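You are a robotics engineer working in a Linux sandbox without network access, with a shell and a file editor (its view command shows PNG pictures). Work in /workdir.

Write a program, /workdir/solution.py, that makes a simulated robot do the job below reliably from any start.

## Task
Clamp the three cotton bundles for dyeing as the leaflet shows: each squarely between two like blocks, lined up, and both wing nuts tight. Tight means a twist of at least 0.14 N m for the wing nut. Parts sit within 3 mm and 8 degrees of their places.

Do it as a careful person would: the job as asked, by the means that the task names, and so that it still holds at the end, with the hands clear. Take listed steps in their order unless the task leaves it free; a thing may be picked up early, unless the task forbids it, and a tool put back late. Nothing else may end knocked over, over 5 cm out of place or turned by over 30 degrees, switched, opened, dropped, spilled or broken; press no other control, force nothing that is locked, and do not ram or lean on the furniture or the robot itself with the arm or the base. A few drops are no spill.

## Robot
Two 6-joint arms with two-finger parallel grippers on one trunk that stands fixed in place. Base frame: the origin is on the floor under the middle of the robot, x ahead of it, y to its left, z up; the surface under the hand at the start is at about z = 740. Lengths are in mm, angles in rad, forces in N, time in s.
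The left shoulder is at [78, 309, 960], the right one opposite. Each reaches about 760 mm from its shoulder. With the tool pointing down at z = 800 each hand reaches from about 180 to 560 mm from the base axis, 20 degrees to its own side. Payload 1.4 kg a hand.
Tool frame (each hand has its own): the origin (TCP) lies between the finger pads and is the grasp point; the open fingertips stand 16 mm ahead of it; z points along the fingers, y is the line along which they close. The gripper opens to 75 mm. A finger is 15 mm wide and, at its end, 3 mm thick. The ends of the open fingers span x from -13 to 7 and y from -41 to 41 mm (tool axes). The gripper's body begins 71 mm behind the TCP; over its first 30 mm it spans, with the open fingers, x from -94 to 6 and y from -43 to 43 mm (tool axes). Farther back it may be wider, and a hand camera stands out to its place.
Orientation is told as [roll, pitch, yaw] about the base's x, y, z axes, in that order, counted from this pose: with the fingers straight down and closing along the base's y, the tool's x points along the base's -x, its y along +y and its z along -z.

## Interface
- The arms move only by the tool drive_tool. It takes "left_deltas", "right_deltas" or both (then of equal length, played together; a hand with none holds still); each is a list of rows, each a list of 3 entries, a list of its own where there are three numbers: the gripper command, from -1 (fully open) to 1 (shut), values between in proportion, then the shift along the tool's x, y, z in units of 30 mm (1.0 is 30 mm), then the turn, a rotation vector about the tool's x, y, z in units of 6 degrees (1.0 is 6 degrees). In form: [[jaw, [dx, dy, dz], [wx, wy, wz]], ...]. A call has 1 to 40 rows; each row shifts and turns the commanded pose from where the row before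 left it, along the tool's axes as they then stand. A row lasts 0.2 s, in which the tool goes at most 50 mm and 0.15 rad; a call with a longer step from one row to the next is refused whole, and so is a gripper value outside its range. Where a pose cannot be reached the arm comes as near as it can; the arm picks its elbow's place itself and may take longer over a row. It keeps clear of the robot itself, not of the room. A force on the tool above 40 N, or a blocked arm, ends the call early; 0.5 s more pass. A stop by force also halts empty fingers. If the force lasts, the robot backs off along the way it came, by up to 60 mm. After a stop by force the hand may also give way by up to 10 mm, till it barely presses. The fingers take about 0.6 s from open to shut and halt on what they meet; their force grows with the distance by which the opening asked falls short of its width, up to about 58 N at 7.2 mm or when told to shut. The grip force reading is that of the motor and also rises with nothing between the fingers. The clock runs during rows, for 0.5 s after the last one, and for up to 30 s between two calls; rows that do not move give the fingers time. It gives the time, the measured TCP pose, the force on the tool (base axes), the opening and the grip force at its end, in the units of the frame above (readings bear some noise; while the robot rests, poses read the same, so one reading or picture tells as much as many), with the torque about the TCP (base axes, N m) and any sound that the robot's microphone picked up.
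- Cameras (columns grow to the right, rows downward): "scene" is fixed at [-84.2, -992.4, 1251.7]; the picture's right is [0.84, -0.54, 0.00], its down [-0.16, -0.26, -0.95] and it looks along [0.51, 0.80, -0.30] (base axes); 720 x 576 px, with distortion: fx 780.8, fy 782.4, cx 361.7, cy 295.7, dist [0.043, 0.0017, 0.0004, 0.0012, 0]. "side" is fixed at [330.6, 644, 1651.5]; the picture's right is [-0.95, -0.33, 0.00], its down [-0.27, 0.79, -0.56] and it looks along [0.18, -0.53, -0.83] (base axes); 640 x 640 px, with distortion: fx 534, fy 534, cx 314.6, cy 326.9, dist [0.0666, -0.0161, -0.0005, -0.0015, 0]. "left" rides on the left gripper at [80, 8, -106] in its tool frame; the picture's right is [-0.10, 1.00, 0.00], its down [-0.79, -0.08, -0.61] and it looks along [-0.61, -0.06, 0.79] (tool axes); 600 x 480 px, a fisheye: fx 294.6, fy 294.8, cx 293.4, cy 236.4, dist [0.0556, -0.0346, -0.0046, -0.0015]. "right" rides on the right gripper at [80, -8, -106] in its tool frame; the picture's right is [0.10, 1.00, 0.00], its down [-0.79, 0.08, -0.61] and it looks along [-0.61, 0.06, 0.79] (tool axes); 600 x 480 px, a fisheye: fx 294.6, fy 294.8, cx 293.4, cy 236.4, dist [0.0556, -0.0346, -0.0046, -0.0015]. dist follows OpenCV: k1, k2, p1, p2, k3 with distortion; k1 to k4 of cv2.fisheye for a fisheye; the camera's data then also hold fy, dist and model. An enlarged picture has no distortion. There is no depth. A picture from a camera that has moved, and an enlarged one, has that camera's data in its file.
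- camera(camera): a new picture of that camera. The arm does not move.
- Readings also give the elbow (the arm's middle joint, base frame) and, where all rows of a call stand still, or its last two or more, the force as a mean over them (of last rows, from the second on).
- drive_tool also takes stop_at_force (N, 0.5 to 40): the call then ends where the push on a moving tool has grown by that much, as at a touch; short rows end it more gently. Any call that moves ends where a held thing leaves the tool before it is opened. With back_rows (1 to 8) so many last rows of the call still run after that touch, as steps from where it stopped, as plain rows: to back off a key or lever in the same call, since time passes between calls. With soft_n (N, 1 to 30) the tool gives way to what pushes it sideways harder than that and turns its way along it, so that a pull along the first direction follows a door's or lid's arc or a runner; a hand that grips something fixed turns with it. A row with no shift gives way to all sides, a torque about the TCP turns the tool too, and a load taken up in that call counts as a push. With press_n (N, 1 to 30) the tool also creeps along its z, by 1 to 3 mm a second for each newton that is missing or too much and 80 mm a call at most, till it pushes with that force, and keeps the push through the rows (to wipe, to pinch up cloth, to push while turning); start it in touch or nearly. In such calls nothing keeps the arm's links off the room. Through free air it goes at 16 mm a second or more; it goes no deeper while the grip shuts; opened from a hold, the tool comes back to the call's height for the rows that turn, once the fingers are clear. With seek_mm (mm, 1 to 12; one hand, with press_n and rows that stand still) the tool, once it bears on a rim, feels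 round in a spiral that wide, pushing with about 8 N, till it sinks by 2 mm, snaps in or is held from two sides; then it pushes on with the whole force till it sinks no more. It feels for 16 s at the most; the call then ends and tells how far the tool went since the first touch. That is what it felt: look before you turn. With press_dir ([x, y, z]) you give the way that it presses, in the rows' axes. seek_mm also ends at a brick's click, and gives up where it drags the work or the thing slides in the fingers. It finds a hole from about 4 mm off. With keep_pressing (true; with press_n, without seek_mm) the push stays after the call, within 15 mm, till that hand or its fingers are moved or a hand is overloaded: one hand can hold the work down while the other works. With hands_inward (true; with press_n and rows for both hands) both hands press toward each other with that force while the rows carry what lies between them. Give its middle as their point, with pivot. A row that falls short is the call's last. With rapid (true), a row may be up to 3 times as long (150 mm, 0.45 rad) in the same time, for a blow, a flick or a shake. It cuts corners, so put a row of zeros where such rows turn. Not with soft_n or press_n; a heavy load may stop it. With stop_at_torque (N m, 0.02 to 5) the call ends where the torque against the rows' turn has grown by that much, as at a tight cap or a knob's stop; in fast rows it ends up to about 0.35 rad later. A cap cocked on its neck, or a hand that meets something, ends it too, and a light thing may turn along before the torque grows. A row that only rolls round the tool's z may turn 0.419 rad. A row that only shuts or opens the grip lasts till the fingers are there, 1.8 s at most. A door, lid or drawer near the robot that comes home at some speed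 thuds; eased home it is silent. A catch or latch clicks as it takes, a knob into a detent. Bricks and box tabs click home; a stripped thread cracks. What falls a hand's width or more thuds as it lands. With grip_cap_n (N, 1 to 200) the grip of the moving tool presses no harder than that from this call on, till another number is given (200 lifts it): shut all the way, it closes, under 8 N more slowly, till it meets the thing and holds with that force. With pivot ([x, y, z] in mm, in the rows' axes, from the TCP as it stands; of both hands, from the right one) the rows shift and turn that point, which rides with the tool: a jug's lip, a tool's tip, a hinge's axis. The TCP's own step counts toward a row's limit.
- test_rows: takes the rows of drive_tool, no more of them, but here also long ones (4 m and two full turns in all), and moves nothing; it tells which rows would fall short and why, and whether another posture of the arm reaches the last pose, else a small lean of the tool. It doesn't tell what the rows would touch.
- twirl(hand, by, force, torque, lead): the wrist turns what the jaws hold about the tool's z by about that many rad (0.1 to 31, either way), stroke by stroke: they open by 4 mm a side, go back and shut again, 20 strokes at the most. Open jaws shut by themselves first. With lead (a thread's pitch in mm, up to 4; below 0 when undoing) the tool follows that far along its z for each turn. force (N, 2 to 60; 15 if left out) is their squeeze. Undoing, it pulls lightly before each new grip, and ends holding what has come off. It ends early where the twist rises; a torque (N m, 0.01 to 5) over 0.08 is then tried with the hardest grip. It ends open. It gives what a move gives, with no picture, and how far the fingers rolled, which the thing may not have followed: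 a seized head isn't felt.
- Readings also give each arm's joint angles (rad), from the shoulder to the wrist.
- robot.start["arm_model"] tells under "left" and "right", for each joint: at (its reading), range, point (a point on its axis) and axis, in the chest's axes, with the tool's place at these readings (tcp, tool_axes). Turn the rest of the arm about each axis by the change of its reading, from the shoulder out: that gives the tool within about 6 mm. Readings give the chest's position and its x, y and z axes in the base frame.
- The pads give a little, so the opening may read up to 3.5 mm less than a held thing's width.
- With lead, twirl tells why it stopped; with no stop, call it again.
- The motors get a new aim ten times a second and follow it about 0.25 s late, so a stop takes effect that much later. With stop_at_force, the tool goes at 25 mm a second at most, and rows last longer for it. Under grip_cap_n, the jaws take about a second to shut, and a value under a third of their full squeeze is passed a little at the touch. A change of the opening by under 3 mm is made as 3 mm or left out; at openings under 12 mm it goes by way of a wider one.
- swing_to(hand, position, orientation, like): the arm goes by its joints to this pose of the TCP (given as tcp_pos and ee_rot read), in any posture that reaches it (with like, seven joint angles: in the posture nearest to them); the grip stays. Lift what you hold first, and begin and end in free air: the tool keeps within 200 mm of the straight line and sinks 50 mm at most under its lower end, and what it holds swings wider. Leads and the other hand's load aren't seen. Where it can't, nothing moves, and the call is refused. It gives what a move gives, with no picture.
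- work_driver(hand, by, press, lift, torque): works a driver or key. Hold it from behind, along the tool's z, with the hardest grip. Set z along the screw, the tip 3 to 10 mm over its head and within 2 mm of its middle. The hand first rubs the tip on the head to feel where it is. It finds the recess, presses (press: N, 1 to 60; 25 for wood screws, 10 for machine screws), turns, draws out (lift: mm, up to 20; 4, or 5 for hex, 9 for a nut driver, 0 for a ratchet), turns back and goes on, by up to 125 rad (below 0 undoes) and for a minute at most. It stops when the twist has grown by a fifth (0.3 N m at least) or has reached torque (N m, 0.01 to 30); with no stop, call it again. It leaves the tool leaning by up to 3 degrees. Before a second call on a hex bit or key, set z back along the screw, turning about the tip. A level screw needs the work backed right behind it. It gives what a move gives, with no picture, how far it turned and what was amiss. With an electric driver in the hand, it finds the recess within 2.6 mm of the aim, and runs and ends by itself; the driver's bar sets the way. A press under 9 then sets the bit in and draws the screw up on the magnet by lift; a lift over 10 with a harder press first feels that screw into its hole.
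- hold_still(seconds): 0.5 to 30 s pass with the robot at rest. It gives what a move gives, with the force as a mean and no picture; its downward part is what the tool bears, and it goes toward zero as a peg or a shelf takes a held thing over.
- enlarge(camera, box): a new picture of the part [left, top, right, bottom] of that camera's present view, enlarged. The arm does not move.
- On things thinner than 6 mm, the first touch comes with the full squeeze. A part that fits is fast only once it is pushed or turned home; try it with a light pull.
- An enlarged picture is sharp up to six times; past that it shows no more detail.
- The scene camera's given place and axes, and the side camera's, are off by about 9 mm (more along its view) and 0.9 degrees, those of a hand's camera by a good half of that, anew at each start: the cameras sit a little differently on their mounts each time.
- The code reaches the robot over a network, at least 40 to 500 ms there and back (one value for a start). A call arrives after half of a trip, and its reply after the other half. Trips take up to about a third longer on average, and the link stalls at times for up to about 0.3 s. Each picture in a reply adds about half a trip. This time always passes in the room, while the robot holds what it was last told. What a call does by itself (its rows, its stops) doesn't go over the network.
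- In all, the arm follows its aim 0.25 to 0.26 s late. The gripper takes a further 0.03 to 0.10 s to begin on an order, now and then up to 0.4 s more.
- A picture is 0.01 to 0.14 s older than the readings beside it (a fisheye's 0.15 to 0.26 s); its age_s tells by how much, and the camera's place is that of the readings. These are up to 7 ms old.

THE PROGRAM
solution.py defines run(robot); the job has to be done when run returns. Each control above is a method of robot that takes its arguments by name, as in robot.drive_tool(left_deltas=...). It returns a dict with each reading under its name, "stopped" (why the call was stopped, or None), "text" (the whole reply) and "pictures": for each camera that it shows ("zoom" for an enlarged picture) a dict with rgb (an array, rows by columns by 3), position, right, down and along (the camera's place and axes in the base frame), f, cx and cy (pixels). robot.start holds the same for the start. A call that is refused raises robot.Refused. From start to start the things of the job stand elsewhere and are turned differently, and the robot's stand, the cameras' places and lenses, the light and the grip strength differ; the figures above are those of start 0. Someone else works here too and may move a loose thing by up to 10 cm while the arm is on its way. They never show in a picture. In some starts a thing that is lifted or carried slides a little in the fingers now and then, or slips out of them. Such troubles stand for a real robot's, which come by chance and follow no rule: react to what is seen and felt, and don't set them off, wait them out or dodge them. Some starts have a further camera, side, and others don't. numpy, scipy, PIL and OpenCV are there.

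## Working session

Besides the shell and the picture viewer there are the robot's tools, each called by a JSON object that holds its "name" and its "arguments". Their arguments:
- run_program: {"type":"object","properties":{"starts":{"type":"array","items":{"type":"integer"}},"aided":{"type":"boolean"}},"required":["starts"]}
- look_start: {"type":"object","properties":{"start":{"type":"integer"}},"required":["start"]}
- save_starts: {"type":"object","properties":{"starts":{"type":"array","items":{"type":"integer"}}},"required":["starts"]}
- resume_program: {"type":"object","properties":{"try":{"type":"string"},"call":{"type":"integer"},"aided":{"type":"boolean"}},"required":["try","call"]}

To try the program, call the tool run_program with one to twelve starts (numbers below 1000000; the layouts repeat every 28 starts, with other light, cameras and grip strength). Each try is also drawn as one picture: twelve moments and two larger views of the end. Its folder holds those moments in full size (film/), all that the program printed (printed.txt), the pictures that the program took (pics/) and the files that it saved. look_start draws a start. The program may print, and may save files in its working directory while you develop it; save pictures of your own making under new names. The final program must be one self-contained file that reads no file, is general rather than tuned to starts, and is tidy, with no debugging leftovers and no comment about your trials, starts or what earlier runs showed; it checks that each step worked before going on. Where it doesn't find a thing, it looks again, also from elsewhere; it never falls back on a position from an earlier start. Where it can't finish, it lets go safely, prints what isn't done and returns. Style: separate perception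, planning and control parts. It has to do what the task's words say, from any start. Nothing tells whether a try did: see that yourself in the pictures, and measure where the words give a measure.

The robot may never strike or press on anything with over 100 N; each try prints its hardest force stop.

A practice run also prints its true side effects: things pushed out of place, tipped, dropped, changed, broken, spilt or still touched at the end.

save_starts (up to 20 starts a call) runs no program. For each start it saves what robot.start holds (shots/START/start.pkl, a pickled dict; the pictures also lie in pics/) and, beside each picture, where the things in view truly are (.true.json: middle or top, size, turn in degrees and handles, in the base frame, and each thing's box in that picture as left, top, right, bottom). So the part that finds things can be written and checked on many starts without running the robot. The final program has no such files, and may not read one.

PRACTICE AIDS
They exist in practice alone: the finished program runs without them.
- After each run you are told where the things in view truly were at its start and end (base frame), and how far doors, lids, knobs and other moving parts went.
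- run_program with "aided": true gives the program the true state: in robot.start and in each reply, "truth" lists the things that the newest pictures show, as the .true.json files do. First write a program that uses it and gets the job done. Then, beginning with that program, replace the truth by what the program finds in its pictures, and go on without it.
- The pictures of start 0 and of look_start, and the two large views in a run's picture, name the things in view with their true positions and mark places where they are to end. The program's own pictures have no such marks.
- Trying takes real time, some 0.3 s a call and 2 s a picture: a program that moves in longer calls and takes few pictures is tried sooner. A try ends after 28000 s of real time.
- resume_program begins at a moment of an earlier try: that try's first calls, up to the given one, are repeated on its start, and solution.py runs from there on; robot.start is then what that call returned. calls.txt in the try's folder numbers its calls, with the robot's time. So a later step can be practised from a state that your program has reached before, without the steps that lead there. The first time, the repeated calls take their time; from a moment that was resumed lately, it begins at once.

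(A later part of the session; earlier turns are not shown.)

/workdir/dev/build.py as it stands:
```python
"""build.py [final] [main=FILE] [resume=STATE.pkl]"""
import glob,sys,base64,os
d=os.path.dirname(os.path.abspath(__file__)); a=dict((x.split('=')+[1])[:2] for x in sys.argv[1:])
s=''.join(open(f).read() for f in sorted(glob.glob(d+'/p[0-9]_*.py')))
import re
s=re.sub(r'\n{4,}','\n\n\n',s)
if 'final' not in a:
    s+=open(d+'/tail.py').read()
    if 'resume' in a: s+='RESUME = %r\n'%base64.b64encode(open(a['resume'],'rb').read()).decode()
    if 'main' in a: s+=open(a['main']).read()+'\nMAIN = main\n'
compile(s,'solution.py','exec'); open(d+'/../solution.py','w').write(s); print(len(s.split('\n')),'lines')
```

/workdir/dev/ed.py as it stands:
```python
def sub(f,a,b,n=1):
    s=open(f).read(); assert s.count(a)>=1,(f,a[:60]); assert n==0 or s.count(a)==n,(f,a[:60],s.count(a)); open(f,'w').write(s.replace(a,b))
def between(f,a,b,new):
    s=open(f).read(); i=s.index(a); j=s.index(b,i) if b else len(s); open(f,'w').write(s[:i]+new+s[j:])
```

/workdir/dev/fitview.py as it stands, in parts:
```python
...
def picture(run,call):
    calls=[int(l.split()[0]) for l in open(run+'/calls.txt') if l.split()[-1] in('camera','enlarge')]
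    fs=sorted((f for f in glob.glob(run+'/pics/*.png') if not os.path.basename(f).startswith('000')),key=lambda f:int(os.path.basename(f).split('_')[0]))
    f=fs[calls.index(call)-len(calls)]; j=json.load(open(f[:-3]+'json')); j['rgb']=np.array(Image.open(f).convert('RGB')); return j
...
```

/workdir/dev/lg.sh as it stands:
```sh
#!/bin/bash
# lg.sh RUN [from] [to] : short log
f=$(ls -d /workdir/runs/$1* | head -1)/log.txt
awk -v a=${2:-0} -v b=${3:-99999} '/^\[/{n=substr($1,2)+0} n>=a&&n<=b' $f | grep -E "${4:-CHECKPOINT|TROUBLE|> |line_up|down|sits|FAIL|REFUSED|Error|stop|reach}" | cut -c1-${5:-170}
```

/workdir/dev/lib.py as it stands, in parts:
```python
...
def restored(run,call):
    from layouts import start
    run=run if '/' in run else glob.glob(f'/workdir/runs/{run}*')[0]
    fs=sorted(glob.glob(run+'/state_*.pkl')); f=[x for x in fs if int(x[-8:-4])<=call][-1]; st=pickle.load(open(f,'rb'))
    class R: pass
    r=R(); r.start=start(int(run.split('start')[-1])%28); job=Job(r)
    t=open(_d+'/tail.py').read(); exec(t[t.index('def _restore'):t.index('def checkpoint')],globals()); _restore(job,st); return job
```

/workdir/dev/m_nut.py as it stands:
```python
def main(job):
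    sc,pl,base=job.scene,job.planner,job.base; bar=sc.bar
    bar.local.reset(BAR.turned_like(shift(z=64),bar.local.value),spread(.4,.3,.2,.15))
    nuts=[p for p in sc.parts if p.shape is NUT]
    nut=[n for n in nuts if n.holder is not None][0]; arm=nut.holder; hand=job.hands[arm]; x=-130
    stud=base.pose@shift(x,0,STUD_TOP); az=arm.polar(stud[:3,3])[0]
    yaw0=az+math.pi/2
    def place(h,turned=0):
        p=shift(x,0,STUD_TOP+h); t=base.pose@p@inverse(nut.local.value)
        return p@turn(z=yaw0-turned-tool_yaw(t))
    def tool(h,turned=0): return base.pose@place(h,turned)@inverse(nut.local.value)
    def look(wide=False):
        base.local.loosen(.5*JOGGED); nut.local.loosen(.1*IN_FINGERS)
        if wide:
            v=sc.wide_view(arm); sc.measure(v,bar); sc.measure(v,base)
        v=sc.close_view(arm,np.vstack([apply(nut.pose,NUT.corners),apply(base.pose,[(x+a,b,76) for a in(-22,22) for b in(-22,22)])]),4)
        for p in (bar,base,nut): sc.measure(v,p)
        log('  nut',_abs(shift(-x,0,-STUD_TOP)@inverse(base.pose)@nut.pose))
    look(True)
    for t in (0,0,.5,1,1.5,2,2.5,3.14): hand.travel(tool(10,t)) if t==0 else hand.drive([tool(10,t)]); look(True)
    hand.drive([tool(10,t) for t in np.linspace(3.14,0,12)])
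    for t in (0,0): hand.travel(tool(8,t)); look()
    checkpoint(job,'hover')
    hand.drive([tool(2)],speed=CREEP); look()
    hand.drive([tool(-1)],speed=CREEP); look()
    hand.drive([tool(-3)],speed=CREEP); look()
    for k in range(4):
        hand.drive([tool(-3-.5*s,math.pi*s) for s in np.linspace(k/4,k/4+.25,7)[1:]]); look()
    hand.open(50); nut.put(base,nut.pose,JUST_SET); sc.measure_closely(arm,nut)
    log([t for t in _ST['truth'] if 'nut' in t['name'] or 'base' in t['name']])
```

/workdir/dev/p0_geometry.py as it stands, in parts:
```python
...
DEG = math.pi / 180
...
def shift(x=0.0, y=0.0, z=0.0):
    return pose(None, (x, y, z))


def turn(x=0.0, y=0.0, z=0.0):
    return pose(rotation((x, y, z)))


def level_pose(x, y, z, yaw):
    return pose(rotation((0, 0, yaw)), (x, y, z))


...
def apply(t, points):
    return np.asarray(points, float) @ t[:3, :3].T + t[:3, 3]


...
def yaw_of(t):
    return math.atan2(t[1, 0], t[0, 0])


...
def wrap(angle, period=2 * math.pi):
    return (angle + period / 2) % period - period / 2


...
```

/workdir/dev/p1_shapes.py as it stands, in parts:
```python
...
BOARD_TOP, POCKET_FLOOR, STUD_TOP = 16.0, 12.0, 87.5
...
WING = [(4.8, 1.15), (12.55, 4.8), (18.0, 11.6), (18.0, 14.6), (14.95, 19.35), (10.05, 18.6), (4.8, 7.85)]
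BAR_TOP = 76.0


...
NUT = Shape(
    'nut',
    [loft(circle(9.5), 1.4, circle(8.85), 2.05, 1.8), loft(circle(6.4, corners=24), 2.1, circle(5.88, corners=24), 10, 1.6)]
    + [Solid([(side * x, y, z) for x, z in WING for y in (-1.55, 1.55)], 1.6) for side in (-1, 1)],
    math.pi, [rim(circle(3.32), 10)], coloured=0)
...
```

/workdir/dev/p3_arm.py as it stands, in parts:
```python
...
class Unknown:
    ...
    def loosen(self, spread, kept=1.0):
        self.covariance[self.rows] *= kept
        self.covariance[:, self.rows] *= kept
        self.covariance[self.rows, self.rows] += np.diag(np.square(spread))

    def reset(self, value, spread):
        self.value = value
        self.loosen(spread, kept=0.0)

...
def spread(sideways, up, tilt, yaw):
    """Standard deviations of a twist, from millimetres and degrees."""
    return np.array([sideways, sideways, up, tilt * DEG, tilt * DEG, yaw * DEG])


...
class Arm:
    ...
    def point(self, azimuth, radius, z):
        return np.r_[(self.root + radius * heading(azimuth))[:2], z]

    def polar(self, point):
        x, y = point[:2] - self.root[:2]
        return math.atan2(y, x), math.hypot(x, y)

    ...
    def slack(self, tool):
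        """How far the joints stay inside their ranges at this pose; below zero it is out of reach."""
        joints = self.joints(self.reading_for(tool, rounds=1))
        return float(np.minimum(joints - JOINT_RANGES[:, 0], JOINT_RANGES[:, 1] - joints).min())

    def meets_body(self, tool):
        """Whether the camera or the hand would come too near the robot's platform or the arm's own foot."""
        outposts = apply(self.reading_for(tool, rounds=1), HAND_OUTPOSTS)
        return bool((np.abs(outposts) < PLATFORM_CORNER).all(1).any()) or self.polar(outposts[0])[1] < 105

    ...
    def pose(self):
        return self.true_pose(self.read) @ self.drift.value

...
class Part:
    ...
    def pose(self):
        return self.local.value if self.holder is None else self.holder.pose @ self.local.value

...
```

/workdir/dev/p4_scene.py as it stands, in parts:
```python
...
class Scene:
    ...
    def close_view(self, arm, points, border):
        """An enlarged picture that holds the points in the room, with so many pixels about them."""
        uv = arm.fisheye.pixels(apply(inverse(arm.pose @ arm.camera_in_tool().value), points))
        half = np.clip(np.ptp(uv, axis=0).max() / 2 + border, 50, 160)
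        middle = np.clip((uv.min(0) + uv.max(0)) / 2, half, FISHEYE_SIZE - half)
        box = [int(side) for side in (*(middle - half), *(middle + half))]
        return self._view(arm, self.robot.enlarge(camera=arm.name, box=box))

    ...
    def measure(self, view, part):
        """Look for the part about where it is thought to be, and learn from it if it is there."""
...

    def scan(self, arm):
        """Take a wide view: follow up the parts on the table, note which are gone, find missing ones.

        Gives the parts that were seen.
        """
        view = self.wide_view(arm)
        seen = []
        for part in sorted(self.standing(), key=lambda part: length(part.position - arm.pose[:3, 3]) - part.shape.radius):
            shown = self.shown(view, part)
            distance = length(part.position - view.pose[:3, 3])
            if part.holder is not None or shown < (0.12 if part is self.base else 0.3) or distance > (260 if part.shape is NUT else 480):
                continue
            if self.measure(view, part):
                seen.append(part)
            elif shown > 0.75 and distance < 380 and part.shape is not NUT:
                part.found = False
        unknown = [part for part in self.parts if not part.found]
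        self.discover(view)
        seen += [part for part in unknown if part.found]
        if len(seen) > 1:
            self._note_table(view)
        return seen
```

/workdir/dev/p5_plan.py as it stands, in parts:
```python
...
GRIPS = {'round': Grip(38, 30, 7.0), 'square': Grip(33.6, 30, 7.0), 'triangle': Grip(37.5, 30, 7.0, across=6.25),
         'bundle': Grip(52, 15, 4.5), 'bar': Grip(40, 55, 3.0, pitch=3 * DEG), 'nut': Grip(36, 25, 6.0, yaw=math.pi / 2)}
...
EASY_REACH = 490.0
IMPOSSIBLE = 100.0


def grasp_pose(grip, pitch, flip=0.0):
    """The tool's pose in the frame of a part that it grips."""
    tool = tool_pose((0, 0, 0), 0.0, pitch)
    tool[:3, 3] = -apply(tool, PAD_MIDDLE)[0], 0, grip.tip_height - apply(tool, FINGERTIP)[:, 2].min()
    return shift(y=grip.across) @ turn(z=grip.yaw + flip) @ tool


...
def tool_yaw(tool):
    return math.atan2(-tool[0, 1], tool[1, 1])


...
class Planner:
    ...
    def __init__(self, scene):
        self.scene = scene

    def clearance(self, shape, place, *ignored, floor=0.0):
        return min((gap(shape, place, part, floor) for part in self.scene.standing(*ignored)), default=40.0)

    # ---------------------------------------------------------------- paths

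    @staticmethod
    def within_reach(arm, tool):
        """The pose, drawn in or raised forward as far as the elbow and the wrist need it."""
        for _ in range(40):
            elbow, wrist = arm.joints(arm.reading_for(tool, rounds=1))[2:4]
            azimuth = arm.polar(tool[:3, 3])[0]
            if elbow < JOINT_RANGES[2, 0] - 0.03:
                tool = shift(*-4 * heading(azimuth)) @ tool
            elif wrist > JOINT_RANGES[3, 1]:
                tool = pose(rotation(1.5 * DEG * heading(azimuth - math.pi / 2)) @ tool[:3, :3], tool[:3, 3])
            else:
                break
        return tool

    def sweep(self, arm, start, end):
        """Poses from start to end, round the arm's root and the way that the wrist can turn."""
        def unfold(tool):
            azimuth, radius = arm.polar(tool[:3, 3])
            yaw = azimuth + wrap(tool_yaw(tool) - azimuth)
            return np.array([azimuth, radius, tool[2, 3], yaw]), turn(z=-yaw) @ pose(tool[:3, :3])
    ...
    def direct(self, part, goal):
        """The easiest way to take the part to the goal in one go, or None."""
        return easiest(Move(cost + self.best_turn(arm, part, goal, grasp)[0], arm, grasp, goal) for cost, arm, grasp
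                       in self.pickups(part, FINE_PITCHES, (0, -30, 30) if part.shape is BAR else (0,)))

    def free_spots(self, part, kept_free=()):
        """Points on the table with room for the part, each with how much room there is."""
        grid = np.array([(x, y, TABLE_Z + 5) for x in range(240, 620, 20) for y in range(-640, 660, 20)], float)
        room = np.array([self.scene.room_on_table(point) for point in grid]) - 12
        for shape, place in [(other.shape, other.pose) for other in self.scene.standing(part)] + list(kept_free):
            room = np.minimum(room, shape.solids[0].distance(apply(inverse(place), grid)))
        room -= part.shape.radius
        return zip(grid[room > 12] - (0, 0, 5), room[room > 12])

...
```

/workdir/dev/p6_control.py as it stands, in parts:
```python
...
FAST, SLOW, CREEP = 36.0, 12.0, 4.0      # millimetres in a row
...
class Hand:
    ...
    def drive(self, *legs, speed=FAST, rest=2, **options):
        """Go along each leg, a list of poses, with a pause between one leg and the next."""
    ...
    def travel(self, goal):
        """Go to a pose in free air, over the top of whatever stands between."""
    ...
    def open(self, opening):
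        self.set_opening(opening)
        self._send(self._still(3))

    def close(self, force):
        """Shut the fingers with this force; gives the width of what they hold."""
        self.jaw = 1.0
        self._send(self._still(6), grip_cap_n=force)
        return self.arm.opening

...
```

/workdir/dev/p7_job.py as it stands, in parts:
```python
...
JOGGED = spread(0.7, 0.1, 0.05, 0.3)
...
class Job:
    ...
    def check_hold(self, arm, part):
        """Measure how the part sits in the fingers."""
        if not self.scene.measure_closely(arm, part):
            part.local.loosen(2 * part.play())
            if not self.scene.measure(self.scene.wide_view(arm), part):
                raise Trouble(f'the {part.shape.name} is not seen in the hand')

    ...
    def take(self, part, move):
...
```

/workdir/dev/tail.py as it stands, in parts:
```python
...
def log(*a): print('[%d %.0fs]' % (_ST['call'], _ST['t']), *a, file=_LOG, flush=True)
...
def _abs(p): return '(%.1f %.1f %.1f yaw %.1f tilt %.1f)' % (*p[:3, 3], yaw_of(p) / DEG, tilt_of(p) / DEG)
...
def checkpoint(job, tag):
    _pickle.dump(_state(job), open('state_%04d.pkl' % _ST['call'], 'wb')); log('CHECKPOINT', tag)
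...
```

```bash
cd /workdir/dev; export OMP_NUM_THREADS=1 OPENBLAS_NUM_THREADS=1; ls ../runs/024_start5 ../runs/025_start5 | head -40; ./lg.sh 024 312 324 . 200 | head -50; python build.py main=m_nut.py resume=../runs/024_start5/state_0323.pkl
```

```text
../runs/024_start5:
calls.txt
film
film.png
fits.pkl
log.txt
pics
printed.txt
solution.py
state_0323.pkl

../runs/025_start5:
calls.txt
film
film.png
fits.pkl
log.txt
pics
printed.txt
solution.py
state_0354.pkl
state_0370.pkl
[312 0s] > take nut11 left
[313 550s] drive_tool right 28  [310.2, -417.9, 941.6] F [0.27, 0.31, 0.71] T [-0.05, -0.04, 0.02] w 74.5 0.1 
[314 556s] drive_tool left 27  [320.6, -122.0, 809.7] F [-0.82, 1.47, 0.41] T [0.01, -0.02, -0.01] w 58.1 0.2 
[315 556s]   measure #0 nut 11 OK sup 0.65 shown 1.00 d 177 (-1.2 -1.8 -1.4|-0.2 0.3 -1.2) err [ 0.4 -2.3 -0.1] 0.7
[315 556s]   measure #1 base 10 OK sup 0.89 shown 0.21 d 281 (0.2 1.3 -1.6|-0.0 -0.2 -0.3) err [-2.  -1.2  0.6] 0.8
[316 556s]   measure #2 nut 11 OK sup 0.76 shown 1.00 d 180 (0.2 -3.0 -2.9|0.6 -0.3 0.4) err [ 1.4 -0.8 -0.3] 1.0
[317 559s] drive_tool left 6  [322.0, -124.1, 761.7] F [-0.41, 0.64, 0.4] T [0.01, -0.04, 0.04] w 58.1 0.0 
[318 562s] drive_tool left 6 {'grip_cap_n': 25} [322.0, -124.3, 761.3] F [-0.15, 0.04, 0.45] T [0.01, 0.02, 0.0] w 34.7 21.1 
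[319 564s] drive_tool left 6  [320.4, -124.3, 805.3] F [1.35, -1.65, -0.66] T [-0.01, -0.03, -0.01] w 34.7 21.2 
[320 564s]   measure #3 nut 11 OK sup 0.85 shown 0.88 d 142 (-0.7 -3.3 0.0|0.7 -1.5 -1.0) onbase est (233.9 74.4 42.5 yaw -173.0 tilt 1.8) true (233.3 71.5 44.0 yaw 7.0 tilt 0.0) 2
[320 564s] joints [array([-0.2,  0.4,  1.6,  1.1,  0.3,  1.6]), array([-0.2,  0.4,  1.7,  0.8, -0. , -0. ]), array([-0.2,  0.5,  1.5,  1.2, -0.3, -1.6])]
[321 573s] drive_tool left 34  [415.8, 227.5, 878.2] F [0.32, 0.22, 0.72] T [-0.01, 0.03, 0.0] w 34.7 21.7 
[323 573s]   measure #4 nut 11 OK sup 0.85 shown 0.88 d 142 (-0.0 -0.3 -0.2|0.1 -0.2 0.1) onbase est (-130.7 0.3 118.4 yaw -75.7 tilt 0.4) true (-126.6 -0.5 122.0 yaw 105.0 tilt 0.0) 0
[323 573s] Traceback (most recent call last):
  File "solution.py", line 1859, in run
    try: MAIN(job) if MAIN else job.run()
         ~~~~^^^^^
  File "solution.py", line 1877, in main
    job.line_up(hand,nut,place(30),5)
    ~~~~~~~~~~~^^^^^^^^^^^^^^^^^^^^^^
  File "solution.py", line 1622, in line_up
    raise Trouble('the base is not where it was')
<run_path>.Trouble: the base is not where it was
[323 573s] left errors [ 0.4 -0.5  0.  -0.6  0.2  0.5  0.7  0.5  0.1 -0.1 -0.2  0.1] [-3.3 -1.6  2.9]
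[323 573s] right errors [-0.2 -0.2  0.3 -0.4  1.8 -4.8  0.3  0.8  0.3 -0.1  0.1 -0.1] [ 2.7 -6.2  3.5]
[323 573s] 0 round (391.1 186.5 752.6 yaw 24.7 tilt 0.1)
[323 573s] 1 square (357.7 117.7 788.1 yaw -24.3 tilt 1.2)
[323 573s] 2 triangle (323.2 49.7 788.7 yaw 4.6 tilt 0.2)
[323 573s] 3 round (391.4 186.2 788.2 yaw 144.4 tilt 1.1)
[323 573s] 4 square (358.8 116.7 753.1 yaw -25.4 tilt 0.6)
[323 573s] 5 triangle (322.5 50.2 753.3 yaw 124.5 tilt 0.4)
[323 573s] 6 bundle (391.5 185.8 768.3 yaw -115.4 tilt 0.6)
[323 573s] 7 bundle (359.4 117.1 767.9 yaw 65.0 tilt 0.7)
[323 573s] 8 bundle (327.0 47.9 768.7 yaw 154.8 tilt 0.8)
[323 573s] 9 bar (358.4 117.5 804.8 yaw 64.9 tilt 0.2)
[323 573s] 10 base (358.8 117.5 740.7 yaw -115.2 tilt 0.3)
[323 573s] 11 nut (415.3 235.8 858.6 yaw 169.0 tilt 0.7)
[323 573s] 12 nut (415.7 -236.8 739.8 yaw -37.0 tilt 0.1)
[323 573s] CHECKPOINT end
1906 lines
```

```bash
cd /workdir/dev; export OMP_NUM_THREADS=1 OPENBLAS_NUM_THREADS=1; python - <<'E'
from ed import *
sub('m_nut.py',"    nut=[n for n in nuts if n.holder is not None][0]; arm=nut.holder; hand=job.hands[arm]; x=-130\n",
"""    x=-130
    move,nut=min(((m,n) for n in nuts if (m:=pl.direct(n,base.pose@shift(x,0,STUD_TOP)))),key=lambda o:o[0].cost)
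    job.take(nut,move); arm=move.arm; hand=job.hands[arm]; job.check_hold(arm,nut)
""")
sub('m_nut.py',"""    look(True)
    for t in (0,0,.5,1,1.5,2,2.5,3.14): hand.travel(tool(10,t)) if t==0 else hand.drive([tool(10,t)]); look(True)
    hand.drive([tool(10,t) for t in np.linspace(3.14,0,12)])
    for t in (0,0): hand.travel(tool(8,t)); look()
""","""    hand.travel(tool(30)); look(True)
    for t in (0,0,1,2,3.14): hand.travel(tool(13,t)) if t==0 else hand.drive([tool(13,t)]); look(True)
    hand.drive([tool(13,t) for t in np.linspace(3.14,0,12)])
    for t in (0,0): hand.travel(tool(12,t)); look()
""")
E
python build.py main=m_nut.py resume=../runs/023_start5/state_0312.pkl
```

```text
1908 lines
```

{"name": "resume_program", "arguments": {"try": "023_start5", "call": 312, "aided": true}}

```text
start 5: the program ran to its end; ended at 632 s after 47 calls; force stops 0; side effects: none; picture: runs/026_start5/film.png
truly, at the start (base frame, mm): dye clamp base middle [361.0, 117.0, 784.0], turned -116.0 degrees; round resist block middle [311.0, 328.0, 748.0], turned -59.0 degrees; round resist block middle [478.0, 478.0, 748.0], turned -82.0 degrees; folded cotton bundle middle [477.0, -81.0, 750.0], turned -86.0 degrees; square resist block middle [288.0, 395.0, 748.0], turned -84.0 degrees; square resist block middle [401.0, 486.0, 748.0], turned -80.0 degrees; folded cotton bundle middle [392.0, -142.0, 750.0], turned -109.0 degrees; triangle resist block middle [323.0, 502.0, 748.0], turned 93.0 degrees; triangle resist block middle [374.0, 329.0, 748.0], turned -84.0 degrees; folded cotton bundle middle [535.0, -304.0, 750.0], turned -95.0 degrees; clamp bar middle [531.0, 146.0, 746.0], turned 99.0 degrees; wing nut middle [324.0, -123.0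, 750.0], turned -108.0 degrees; wing nut middle [415.0, -236.0, 750.0], turned -37.0 degrees
truly, at the end (base frame, mm): dye clamp base middle [360.0, 119.0, 784.0], turned -115.0 degrees; round resist block middle [392.0, 187.0, 796.0], turned -115.0 degrees; folded cotton bundle middle [328.0, 48.0, 778.0], turned -25.0 degrees; square resist block middle [358.0, 119.0, 796.0], turned 156.0 degrees; folded cotton bundle middle [393.0, 186.0, 778.0], turned -26.0 degrees; triangle resist block middle [323.0, 57.0, 796.0], turned 4.0 degrees; triangle resist block middle [329.0, 48.0, 760.0], turned -116.0 degrees; folded cotton bundle middle [360.0, 116.0, 778.0], turned -25.0 degrees; clamp bar middle [359.0, 118.0, 810.0], turned 65.0 degrees; wing nut middle [416.0, 236.0, 832.0], turned 170.0 degrees; wing nut middle [415.0, -236.0, 750.0], turned -37.0 degrees; centre medallion middle [355.0, -715.0, 744.0], turned -90.0 degrees; dye clamp leaflet middle [773.0, 137.0, 873.0], turned -85.0 degrees; red fabric petal middle [301.0, -815.0, 746.0], turned -88.0 degrees
calls 359 sim 631.5 cpu 10 missing []
```

```bash
cd /workdir/dev; ./lg.sh 026 312 999 . 230 | grep -v "measure.*\(bar\|base\) " | head -80
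```

```text
[312 0s] > take nut11 left
[313 549s] drive_tool right 28  [310.2, -418.1, 941.6] F [0.16, 0.05, 0.58] T [-0.01, -0.03, 0.02] w 74.5 0.0 
[314 556s] drive_tool left 27  [320.1, -121.2, 809.9] F [-0.8, 1.39, 0.48] T [0.05, -0.01, 0.0] w 58.1 0.0 
[315 556s]   measure #0 nut 11 OK sup 0.72 shown 1.00 d 175 (-1.0 -0.6 0.1|0.4 0.2 -1.7) err [ 0.2 -2.2 -0.1] 0.2
[316 556s]   measure #2 nut 11 OK sup 0.78 shown 1.00 d 173 (0.2 0.9 1.6|0.7 0.4 0.4) err [0.2 0.2 0.1] 0.5
[317 559s] drive_tool left 6  [320.1, -123.7, 764.4] F [0.05, -0.3, 0.14] T [-0.02, -0.01, 0.02] w 58.1 0.1 
[318 562s] drive_tool left 6 {'grip_cap_n': 25} [320.4, -123.8, 763.8] F [-0.07, 0.02, 0.13] T [-0.01, 0.03, -0.01] w 35.1 22.1 
[319 564s] drive_tool left 6  [319.3, -123.3, 808.8] F [0.69, -1.18, -0.74] T [-0.01, 0.01, -0.03] w 35.1 21.7 
[321 573s] drive_tool left 34  [416.6, 227.5, 876.4] F [-0.07, 0.39, 0.56] T [0.02, 0.03, -0.02] w 35.1 22.0 
[323 573s]   nut (-1.9 0.5 28.9 yaw -75.4 tilt 0.5)
[324 576s] drive_tool left 5  [414.9, 226.0, 860.4] F [0.07, 0.18, 0.95] T [-0.02, 0.0, 0.04] w 35.1 22.4 
[326 576s]   nut (-0.0 -0.0 13.0 yaw -75.8 tilt 0.2)
[327 579s] drive_tool left 5  [414.8, 226.1, 861.4] F [-0.23, 0.29, 0.47] T [0.04, 0.03, 0.04] w 35.1 21.6 
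[329 579s]   nut (-0.0 -0.4 13.9 yaw -75.8 tilt 0.0)
[330 583s] drive_tool left 10  [410.0, 230.5, 858.4] F [0.56, -0.08, -0.39] T [0.01, 0.0, 0.02] w 35.1 21.1 
[332 583s]   nut (2.1 -0.5 11.6 yaw -133.5 tilt 0.5)
[333 587s] drive_tool left 10  [412.9, 237.0, 860.4] F [-2.21, 0.06, -0.15] T [0.0, -0.01, 0.01] w 35.1 21.4 
[335 587s]   nut (0.8 0.6 14.5 yaw 170.2 tilt 0.3)
[336 592s] drive_tool left 11  [419.5, 239.5, 859.4] F [-1.7, 0.2, -0.05] T [0.01, 0.05, 0.02] w 35.1 21.5 
[338 592s]   nut (0.3 1.1 13.2 yaw 104.4 tilt 0.5)
[339 601s] drive_tool left 36  [416.1, 227.7, 859.1] F [-1.94, 0.51, -0.2] T [0.0, -0.02, -0.01] w 35.1 21.4 
[340 603s] drive_tool left 5  [415.5, 227.2, 859.0] F [-0.11, 0.4, 1.04] T [0.02, 0.02, -0.02] w 35.1 21.6 
[341 603s]   nut (-0.2 -0.3 12.4 yaw -75.1 tilt 0.2)
[342 606s] drive_tool left 5  [415.8, 227.2, 858.6] F [-0.89, 0.42, -0.03] T [-0.01, 0.0, 0.03] w 35.1 21.7 
[343 606s]   nut (-0.3 0.2 11.8 yaw -75.5 tilt 0.3)
[343 606s] CHECKPOINT hover
[344 608s] drive_tool left 5  [415.4, 226.6, 849.0] F [-0.08, 0.15, 0.66] T [-0.01, 0.0, 0.03] w 35.1 21.2 
[345 608s]   nut (0.3 0.2 2.4 yaw -75.6 tilt 0.1)
[346 610s] drive_tool left 3  [415.3, 227.5, 846.2] F [0.44, 0.2, 0.37] T [-0.06, 0.01, -0.01] w 35.1 22.2 
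[347 610s]   nut (0.2 -0.0 -0.4 yaw -75.5 tilt 0.1)
[348 612s] drive_tool left 3  [414.8, 227.3, 844.8] F [1.48, -0.48, 6.11] T [0.06, 0.0, 0.0] w 35.1 21.4 
[349 612s]   nut (0.3 -0.2 -1.6 yaw -75.5 tilt 0.2)
[350 616s] drive_tool left 14  [412.2, 231.6, 840.0] F [2.21, -1.23, 0.48] T [0.13, 0.08, 0.03] w 35.1 21.9 
[351 616s]   nut (-0.5 0.4 -5.6 yaw -120.4 tilt 0.2)
[352 621s] drive_tool left 14  [409.1, 236.1, 840.5] F [0.4, -0.56, -3.41] T [0.01, 0.02, 0.03] w 35.1 21.6 
[353 621s]   nut (0.4 -0.3 -4.6 yaw -165.8 tilt 0.6)
[354 625s] drive_tool left 13  [412.2, 239.8, 841.7] F [-0.13, 0.16, -3.23] T [-0.02, 0.05, 0.02] w 35.1 21.5 
[355 625s]   nut (0.4 -0.3 -4.8 yaw 149.5 tilt 0.3)
[356 629s] drive_tool left 14  [416.1, 241.1, 843.1] F [-0.09, -0.04, -2.6] T [0.02, 0.07, 0.08] w 35.1 21.8 
[357 629s]   nut (0.6 -0.1 -5.2 yaw 104.9 tilt 0.2)
[358 632s] drive_tool left 3  [418.8, 241.6, 844.3] F [-1.2, 0.04, -0.59] T [0.01, 0.03, 0.0] w 49.9 0.1 
[359 632s] [{'name': 'dye clamp base', 'centre': [360.0, 119.0, 784.0], 'size': [300.0, 72.0, 88.0], 'yaw': -115.0, 'tilt': 0, 'foot_top_z': [740.0, 827.0]}, {'name': 'wing nut', 'centre': [416.0, 236.0, 832.0], 'size': [36.0, 19.
[359 632s] left errors [ 0.4 -0.5  0.1 -0.9  0.2  0.5  0.8  0.7  0.1 -0.1 -0.1  0.2] [-3.6 -2.2  3.6]
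[359 632s] right errors [-0.2 -0.2  0.2 -0.4  1.9 -4.8  0.3  0.7  0.3 -0.1  0.1 -0.1] [ 2.8 -7.1  3.2]
[359 632s] 0 round (389.7 187.1 752.8 yaw 25.2 tilt 0.2)
[359 632s] 1 square (356.9 118.1 788.2 yaw -23.9 tilt 1.0)
[359 632s] 2 triangle (323.0 49.7 788.7 yaw 5.1 tilt 0.3)
[359 632s] 3 round (390.0 186.8 788.4 yaw 144.9 tilt 1.0)
[359 632s] 4 square (357.9 117.1 753.2 yaw -24.9 tilt 0.6)
[359 632s] 5 triangle (322.2 50.3 753.3 yaw 124.9 tilt 0.4)
[359 632s] 6 bundle (390.1 186.5 768.5 yaw -114.9 tilt 0.5)
[359 632s] 7 bundle (358.5 117.4 768.0 yaw 65.4 tilt 0.8)
[359 632s] 8 bundle (326.7 47.9 768.7 yaw 155.2 tilt 0.9)
[359 632s] 9 bar (357.4 117.5 804.7 yaw 65.4 tilt 0.3)
[359 632s] 10 base (357.9 117.9 740.8 yaw -114.8 tilt 0.3)
[359 632s] 11 nut (413.5 237.4 820.7 yaw -8.9 tilt 0.5)
[359 632s] 12 nut (415.5 -237.0 739.8 yaw -37.0 tilt 0.1)
[359 632s] CHECKPOINT end
```

```bash
cd /workdir/dev; grep "dye clamp base" ../runs/026_start5/log.txt | cut -c1-900; tail -5 ../runs/026_start5/calls.txt | cut -c1-300; cat ../runs/026_start5/printed.txt; cat pics.py; python pics.py 026 341 349 351 359
```

```text
[359 632s] [{'name': 'dye clamp base', 'centre': [360.0, 119.0, 784.0], 'size': [300.0, 72.0, 88.0], 'yaw': -115.0, 'tilt': 0, 'foot_top_z': [740.0, 827.0]}, {'name': 'wing nut', 'centre': [416.0, 236.0, 832.0], 'size': [36.0, 19.0, 20.0], 'yaw': 170.0, 'tilt': 0, 'foot_top_z': [822.0, 842.0]}, {'name': 'wing nut', 'centre': [415.0, -236.0, 750.0], 'size': [36.0, 19.0, 20.0], 'yaw': -37.0, 'tilt': 0, 'foot_top_z': [740.0, 760.0]}]
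355 625.0 s enlarge
356 629.2 s drive_tool
357 629.4 s enlarge
358 631.5 s drive_tool
359 631.7 s enlarge
calls 359 sim 631.5 cpu 10 missing []
"""pics.py RUN call... -> m.png"""
from fitview import *
run=folder(sys.argv[1]); ims=[]
for c in map(int,sys.argv[2:]):
    im=picture(run,c)['rgb'].copy(); im=cv2.resize(im,(600,int(600*im.shape[0]/im.shape[1]))); cv2.putText(im,'c%d'%c,(4,22),0,.7,(255,0,0),2); ims.append(im)
mont(ims,cols=min(3,len(ims)),w=600 if len(ims)<7 else 480)
```

View /workdir/m.png

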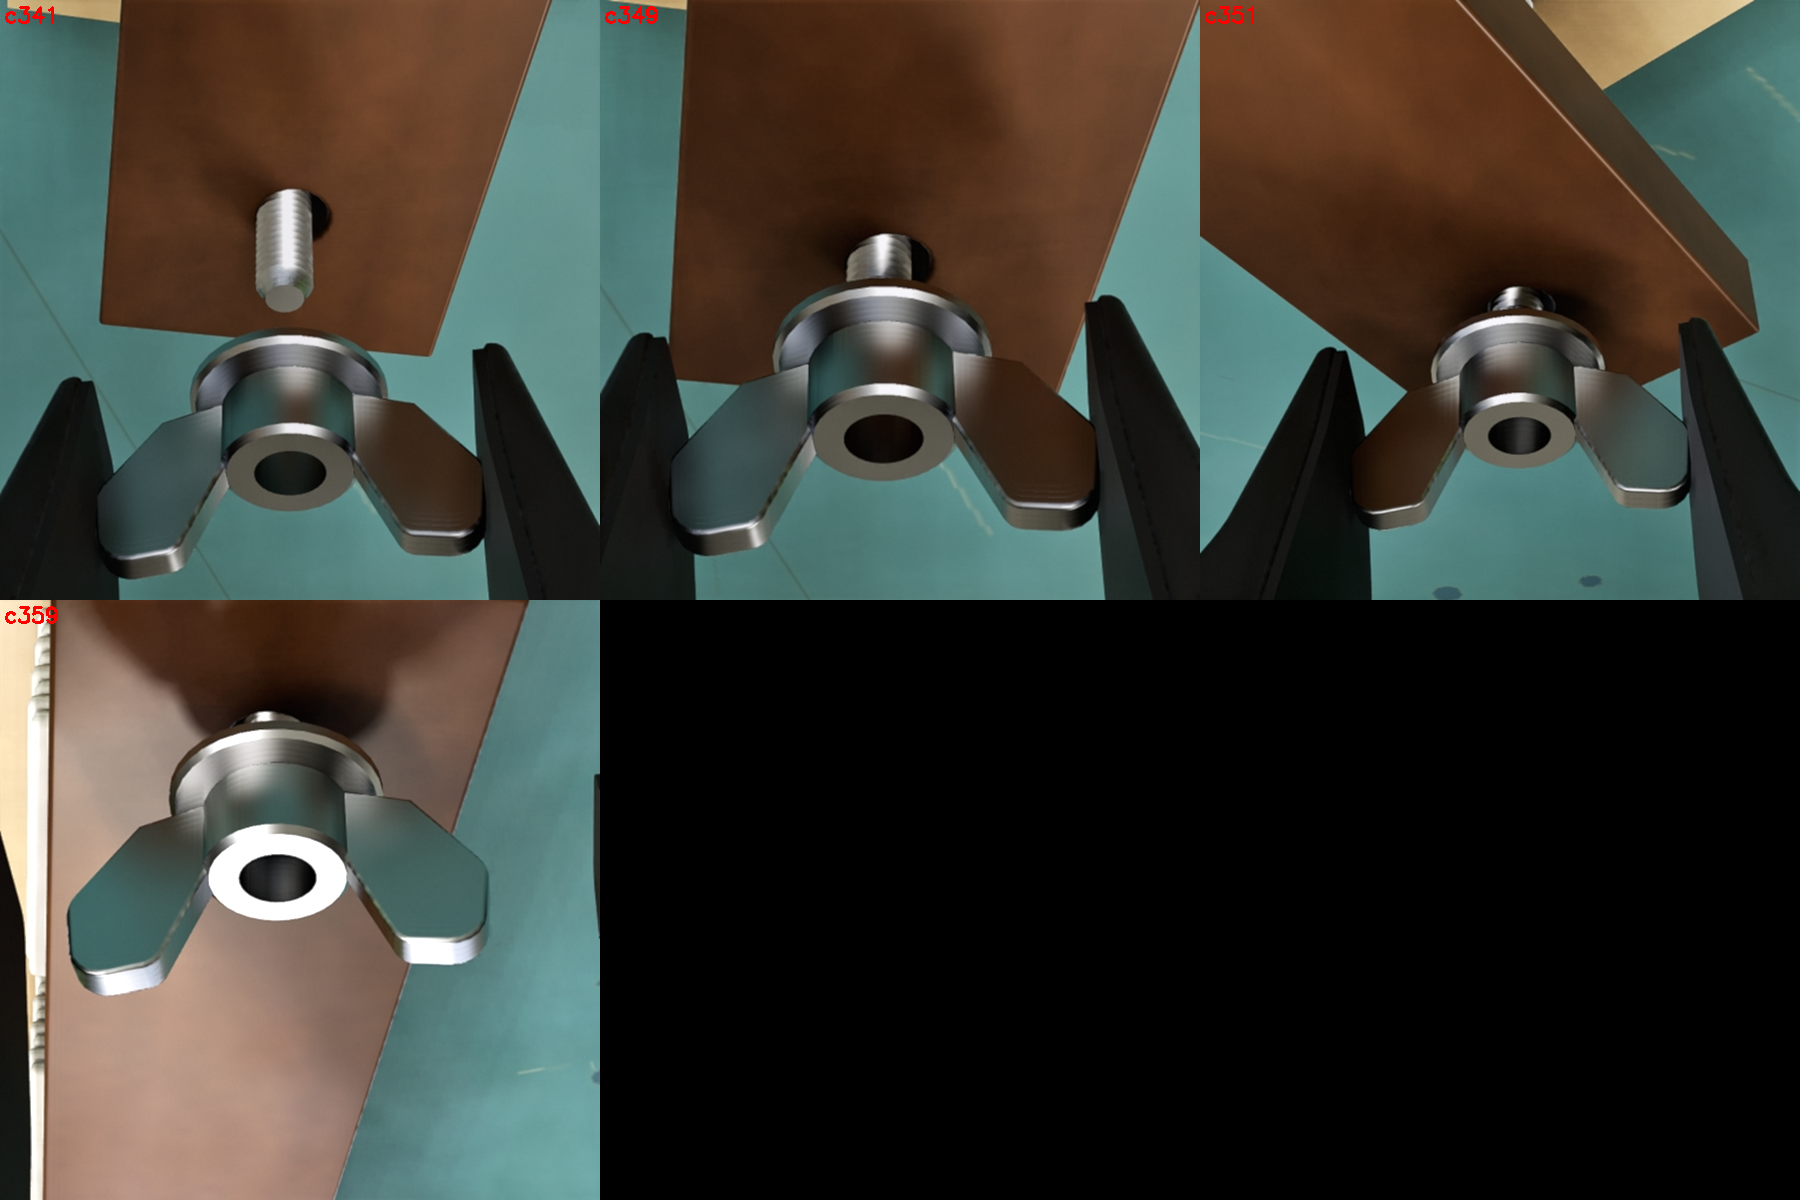

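```bash
cd /workdir/dev; export OMP_NUM_THREADS=1 OPENBLAS_NUM_THREADS=1; python - <<'E'
from ed import *
sub('p4_scene.py',"    def scan(self, arm):",'''    def measure_stud(self, arm, nut, x):
        """Measure a nut, and the bar and the stud under it, in one enlarged picture."""
        about = apply(self.base.pose, [(x + a, b, BAR_TOP) for a in (-22, 22) for b in (-22, 22)])
        view = self.close_view(arm, np.vstack([about, apply(nut.pose, NUT.corners)]), 4)
        bar_seen, _, nut_seen = (self.measure(view, part) for part in (self.bar, self.base, nut))
        return bar_seen and nut_seen

    def scan(self, arm):''')
sub('p5_plan.py',"    def free_spots(",'''    @staticmethod
    def stroke(arm, place, grasp, whole=False):
        """The tool's poses that turn a nut at this place clockwise, as far as the wrist goes.

        A whole stroke takes the nut as turned to suit it.
        """
        yaw = tool_yaw(place @ grasp) - arm.polar(place[:3, 3])[0]
        first = STROKE_END if whole else wrap(yaw - 15 * DEG, math.pi) + 15 * DEG
        angles = np.linspace(0, first + STROKE_END, 1 + math.ceil((first + STROKE_END) / 0.12))
        return [place @ shift(z=-THREAD_PITCH * angle / (2 * math.pi)) @ turn(z=first - yaw - angle) @ grasp for angle in angles]

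    def free_spots(''')
sub('p5_plan.py',"IMPOSSIBLE = 100.0\n","IMPOSSIBLE = 100.0\nSTROKE_END = 90 * DEG                    # of the hand, to either side of the arm's direction\n")
sub('p1_shapes.py',"BAR_TOP = 76.0\n","BAR_TOP, THREAD_PITCH = 76.0, 1.0\n")
E
cat > m_nut2.py <<'E'
def main(job):
    sc,pl,base=job.scene,job.planner,job.base; bar=sc.bar
    x=-130; nut=sc.parts[11]; arm=sc.arms[0]; hand=job.hands[arm]
    grasp=grasp_pose(GRIPS['nut'],14*DEG)
    nut.local.reset(level_pose(x,0,STUD_TOP-5.2,yaw_of(nut.local.value)),spread(.2,.7,.7,3))
    def look():
        base.local.loosen(JOGGED); nut.local.loosen(spread(0,.3,0,8))
        ok=sc.measure_stud(arm,nut,x)
        T=_ST['truth']; tn=[t for t in T if 'nut' in t['name']]; tb=[t for t in T if 'base' in t['name'] or 'bar' in t['name']]
        log('  nut',ok,_abs(shift(-x,0,-STUD_TOP)@nut.local.value),'base',_abs(base.pose),[(t['centre'],t['yaw']) for t in tn[:1]+tb])
    for k in range(18):
        hand.drive(pl.stroke(arm,nut.pose,grasp,True)[::-1][::2]+pl.stroke(arm,nut.pose,grasp)[:1])
        look()
        path=pl.stroke(arm,nut.pose,grasp)
        hand.drive(path[:1],speed=CREEP)
        hand.close(25)
        before=arm.pose
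        try: hand.drive(path[1:],stop_at_torque=0.2); stop=False
        except Trouble as e: stop=True; log(hand.reply['text'][:1500])
        a=(tool_yaw(before)-tool_yaw(arm.pose)+1)%(2*math.pi)-1
        nut.local.value=nut.local.value@shift(z=-a/2/math.pi)@turn(z=-a)
        log('turned %.0f'%(a/DEG))
        hand.open(50)
        if stop: look(); checkpoint(job,'stop')
E
python build.py main=m_nut2.py resume=../runs/026_start5/state_0359.pkl
cat > t_stroke.py <<'E'
from lib import *
job=restored('026',359); pl=job.planner; arm=job.scene.arms[0]
for pitch in (-8,3,8,14,24):
    g=grasp_pose(GRIPS['nut'],pitch*DEG); out=[]
    for r in range(200,600,20):
        s=[]
        for z in (816,840,860):
            p=level_pose(*arm.point(-0.3,r,z),0); path=pl.stroke(arm,p,g,True)
            s+=[arm.slack(t)-arm.meets_body(t) for t in path[::2]+path[-1:]]
        out.append('%d:%.2f'%(r,min(s)))
    print(pitch,*out)
E
python t_stroke.py
```

```text
1919 lines
-8 200:0.41 220:0.41 240:0.39 260:0.37 280:0.34 300:0.30 320:0.26 340:0.22 360:0.16 380:0.10 400:0.01 420:-0.11 440:-0.36 460:-0.36 480:-0.36 500:-0.36 520:-0.36 540:-0.36 560:-0.36 580:-0.36
3 200:0.39 220:0.46 240:0.53 260:0.52 280:0.51 300:0.50 320:0.49 340:0.47 360:0.44 380:0.39 400:0.34 420:0.28 440:0.20 460:0.10 480:-0.36 500:-0.36 520:-0.36 540:-0.36 560:-0.36 580:-0.36
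8 200:0.39 220:0.46 240:0.46 260:0.46 280:0.45 300:0.45 320:0.45 340:0.44 360:0.43 380:0.40 400:0.36 420:0.31 440:0.25 460:0.18 480:0.09 500:-0.36 520:-0.36 540:-0.36 560:-0.36 580:-0.36
14 200:-0.67 220:0.38 240:0.38 260:0.38 280:0.38 300:0.38 320:0.38 340:0.39 360:0.39 380:0.39 400:0.35 420:0.30 440:0.24 460:0.17 480:0.08 500:-0.12 520:-0.36 540:-0.36 560:-0.36 580:-0.36
24 200:-0.83 220:-0.77 240:0.24 260:0.25 280:0.26 300:0.27 320:0.28 340:0.28 360:0.29 380:0.30 400:0.30 420:0.26 440:0.20 460:0.14 480:0.04 500:-0.19 520:-0.36 540:-0.36 560:-0.36 580:-0.36
```

{"name": "resume_program", "arguments": {"try": "026_start5", "call": 359, "aided": true}}

```text
start 5: the program ran to its end; ended at 998 s after 121 calls; force stops 0; side effects: none; picture: runs/027_start5/film.png
truly, at the start (base frame, mm): dye clamp base middle [361.0, 117.0, 784.0], turned -116.0 degrees; round resist block middle [311.0, 328.0, 748.0], turned -59.0 degrees; round resist block middle [478.0, 478.0, 748.0], turned -82.0 degrees; folded cotton bundle middle [477.0, -81.0, 750.0], turned -86.0 degrees; square resist block middle [288.0, 395.0, 748.0], turned -84.0 degrees; square resist block middle [401.0, 486.0, 748.0], turned -80.0 degrees; folded cotton bundle middle [392.0, -142.0, 750.0], turned -109.0 degrees; triangle resist block middle [323.0, 502.0, 748.0], turned 93.0 degrees; triangle resist block middle [374.0, 329.0, 748.0], turned -84.0 degrees; folded cotton bundle middle [535.0, -304.0, 750.0], turned -95.0 degrees; clamp bar middle [531.0, 146.0, 746.0], turned 99.0 degrees; wing nut middle [324.0, -123.0, 750.0], turned -108.0 degrees; wing nut middle [415.0, -236.0, 750.0], turned -37.0 degrees
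truly, at the end (base frame, mm): dye clamp base middle [360.0, 120.0, 784.0], turned -115.0 degrees; round resist block middle [392.0, 188.0, 796.0], turned -115.0 degrees; folded cotton bundle middle [328.0, 49.0, 778.0], turned -25.0 degrees; square resist block middle [358.0, 120.0, 796.0], turned 156.0 degrees; folded cotton bundle middle [393.0, 187.0, 778.0], turned -26.0 degrees; triangle resist block middle [323.0, 58.0, 796.0], turned 5.0 degrees; triangle resist block middle [329.0, 50.0, 760.0], turned -116.0 degrees; folded cotton bundle middle [360.0, 117.0, 778.0], turned -25.0 degrees; clamp bar middle [359.0, 120.0, 810.0], turned 65.0 degrees; wing nut middle [415.0, 238.0, 826.0], turned -51.0 degrees; wing nut middle [415.0, -236.0, 750.0], turned -37.0 degrees; centre medallion middle [355.0, -715.0, 744.0], turned -90.0 degrees; dye clamp leaflet middle [773.0, 137.0, 873.0], turned -85.0 degrees; red fabric petal middle [301.0, -815.0, 746.0], turned -88.0 degrees
calls 480 sim 997.8 cpu 21 missing []
```

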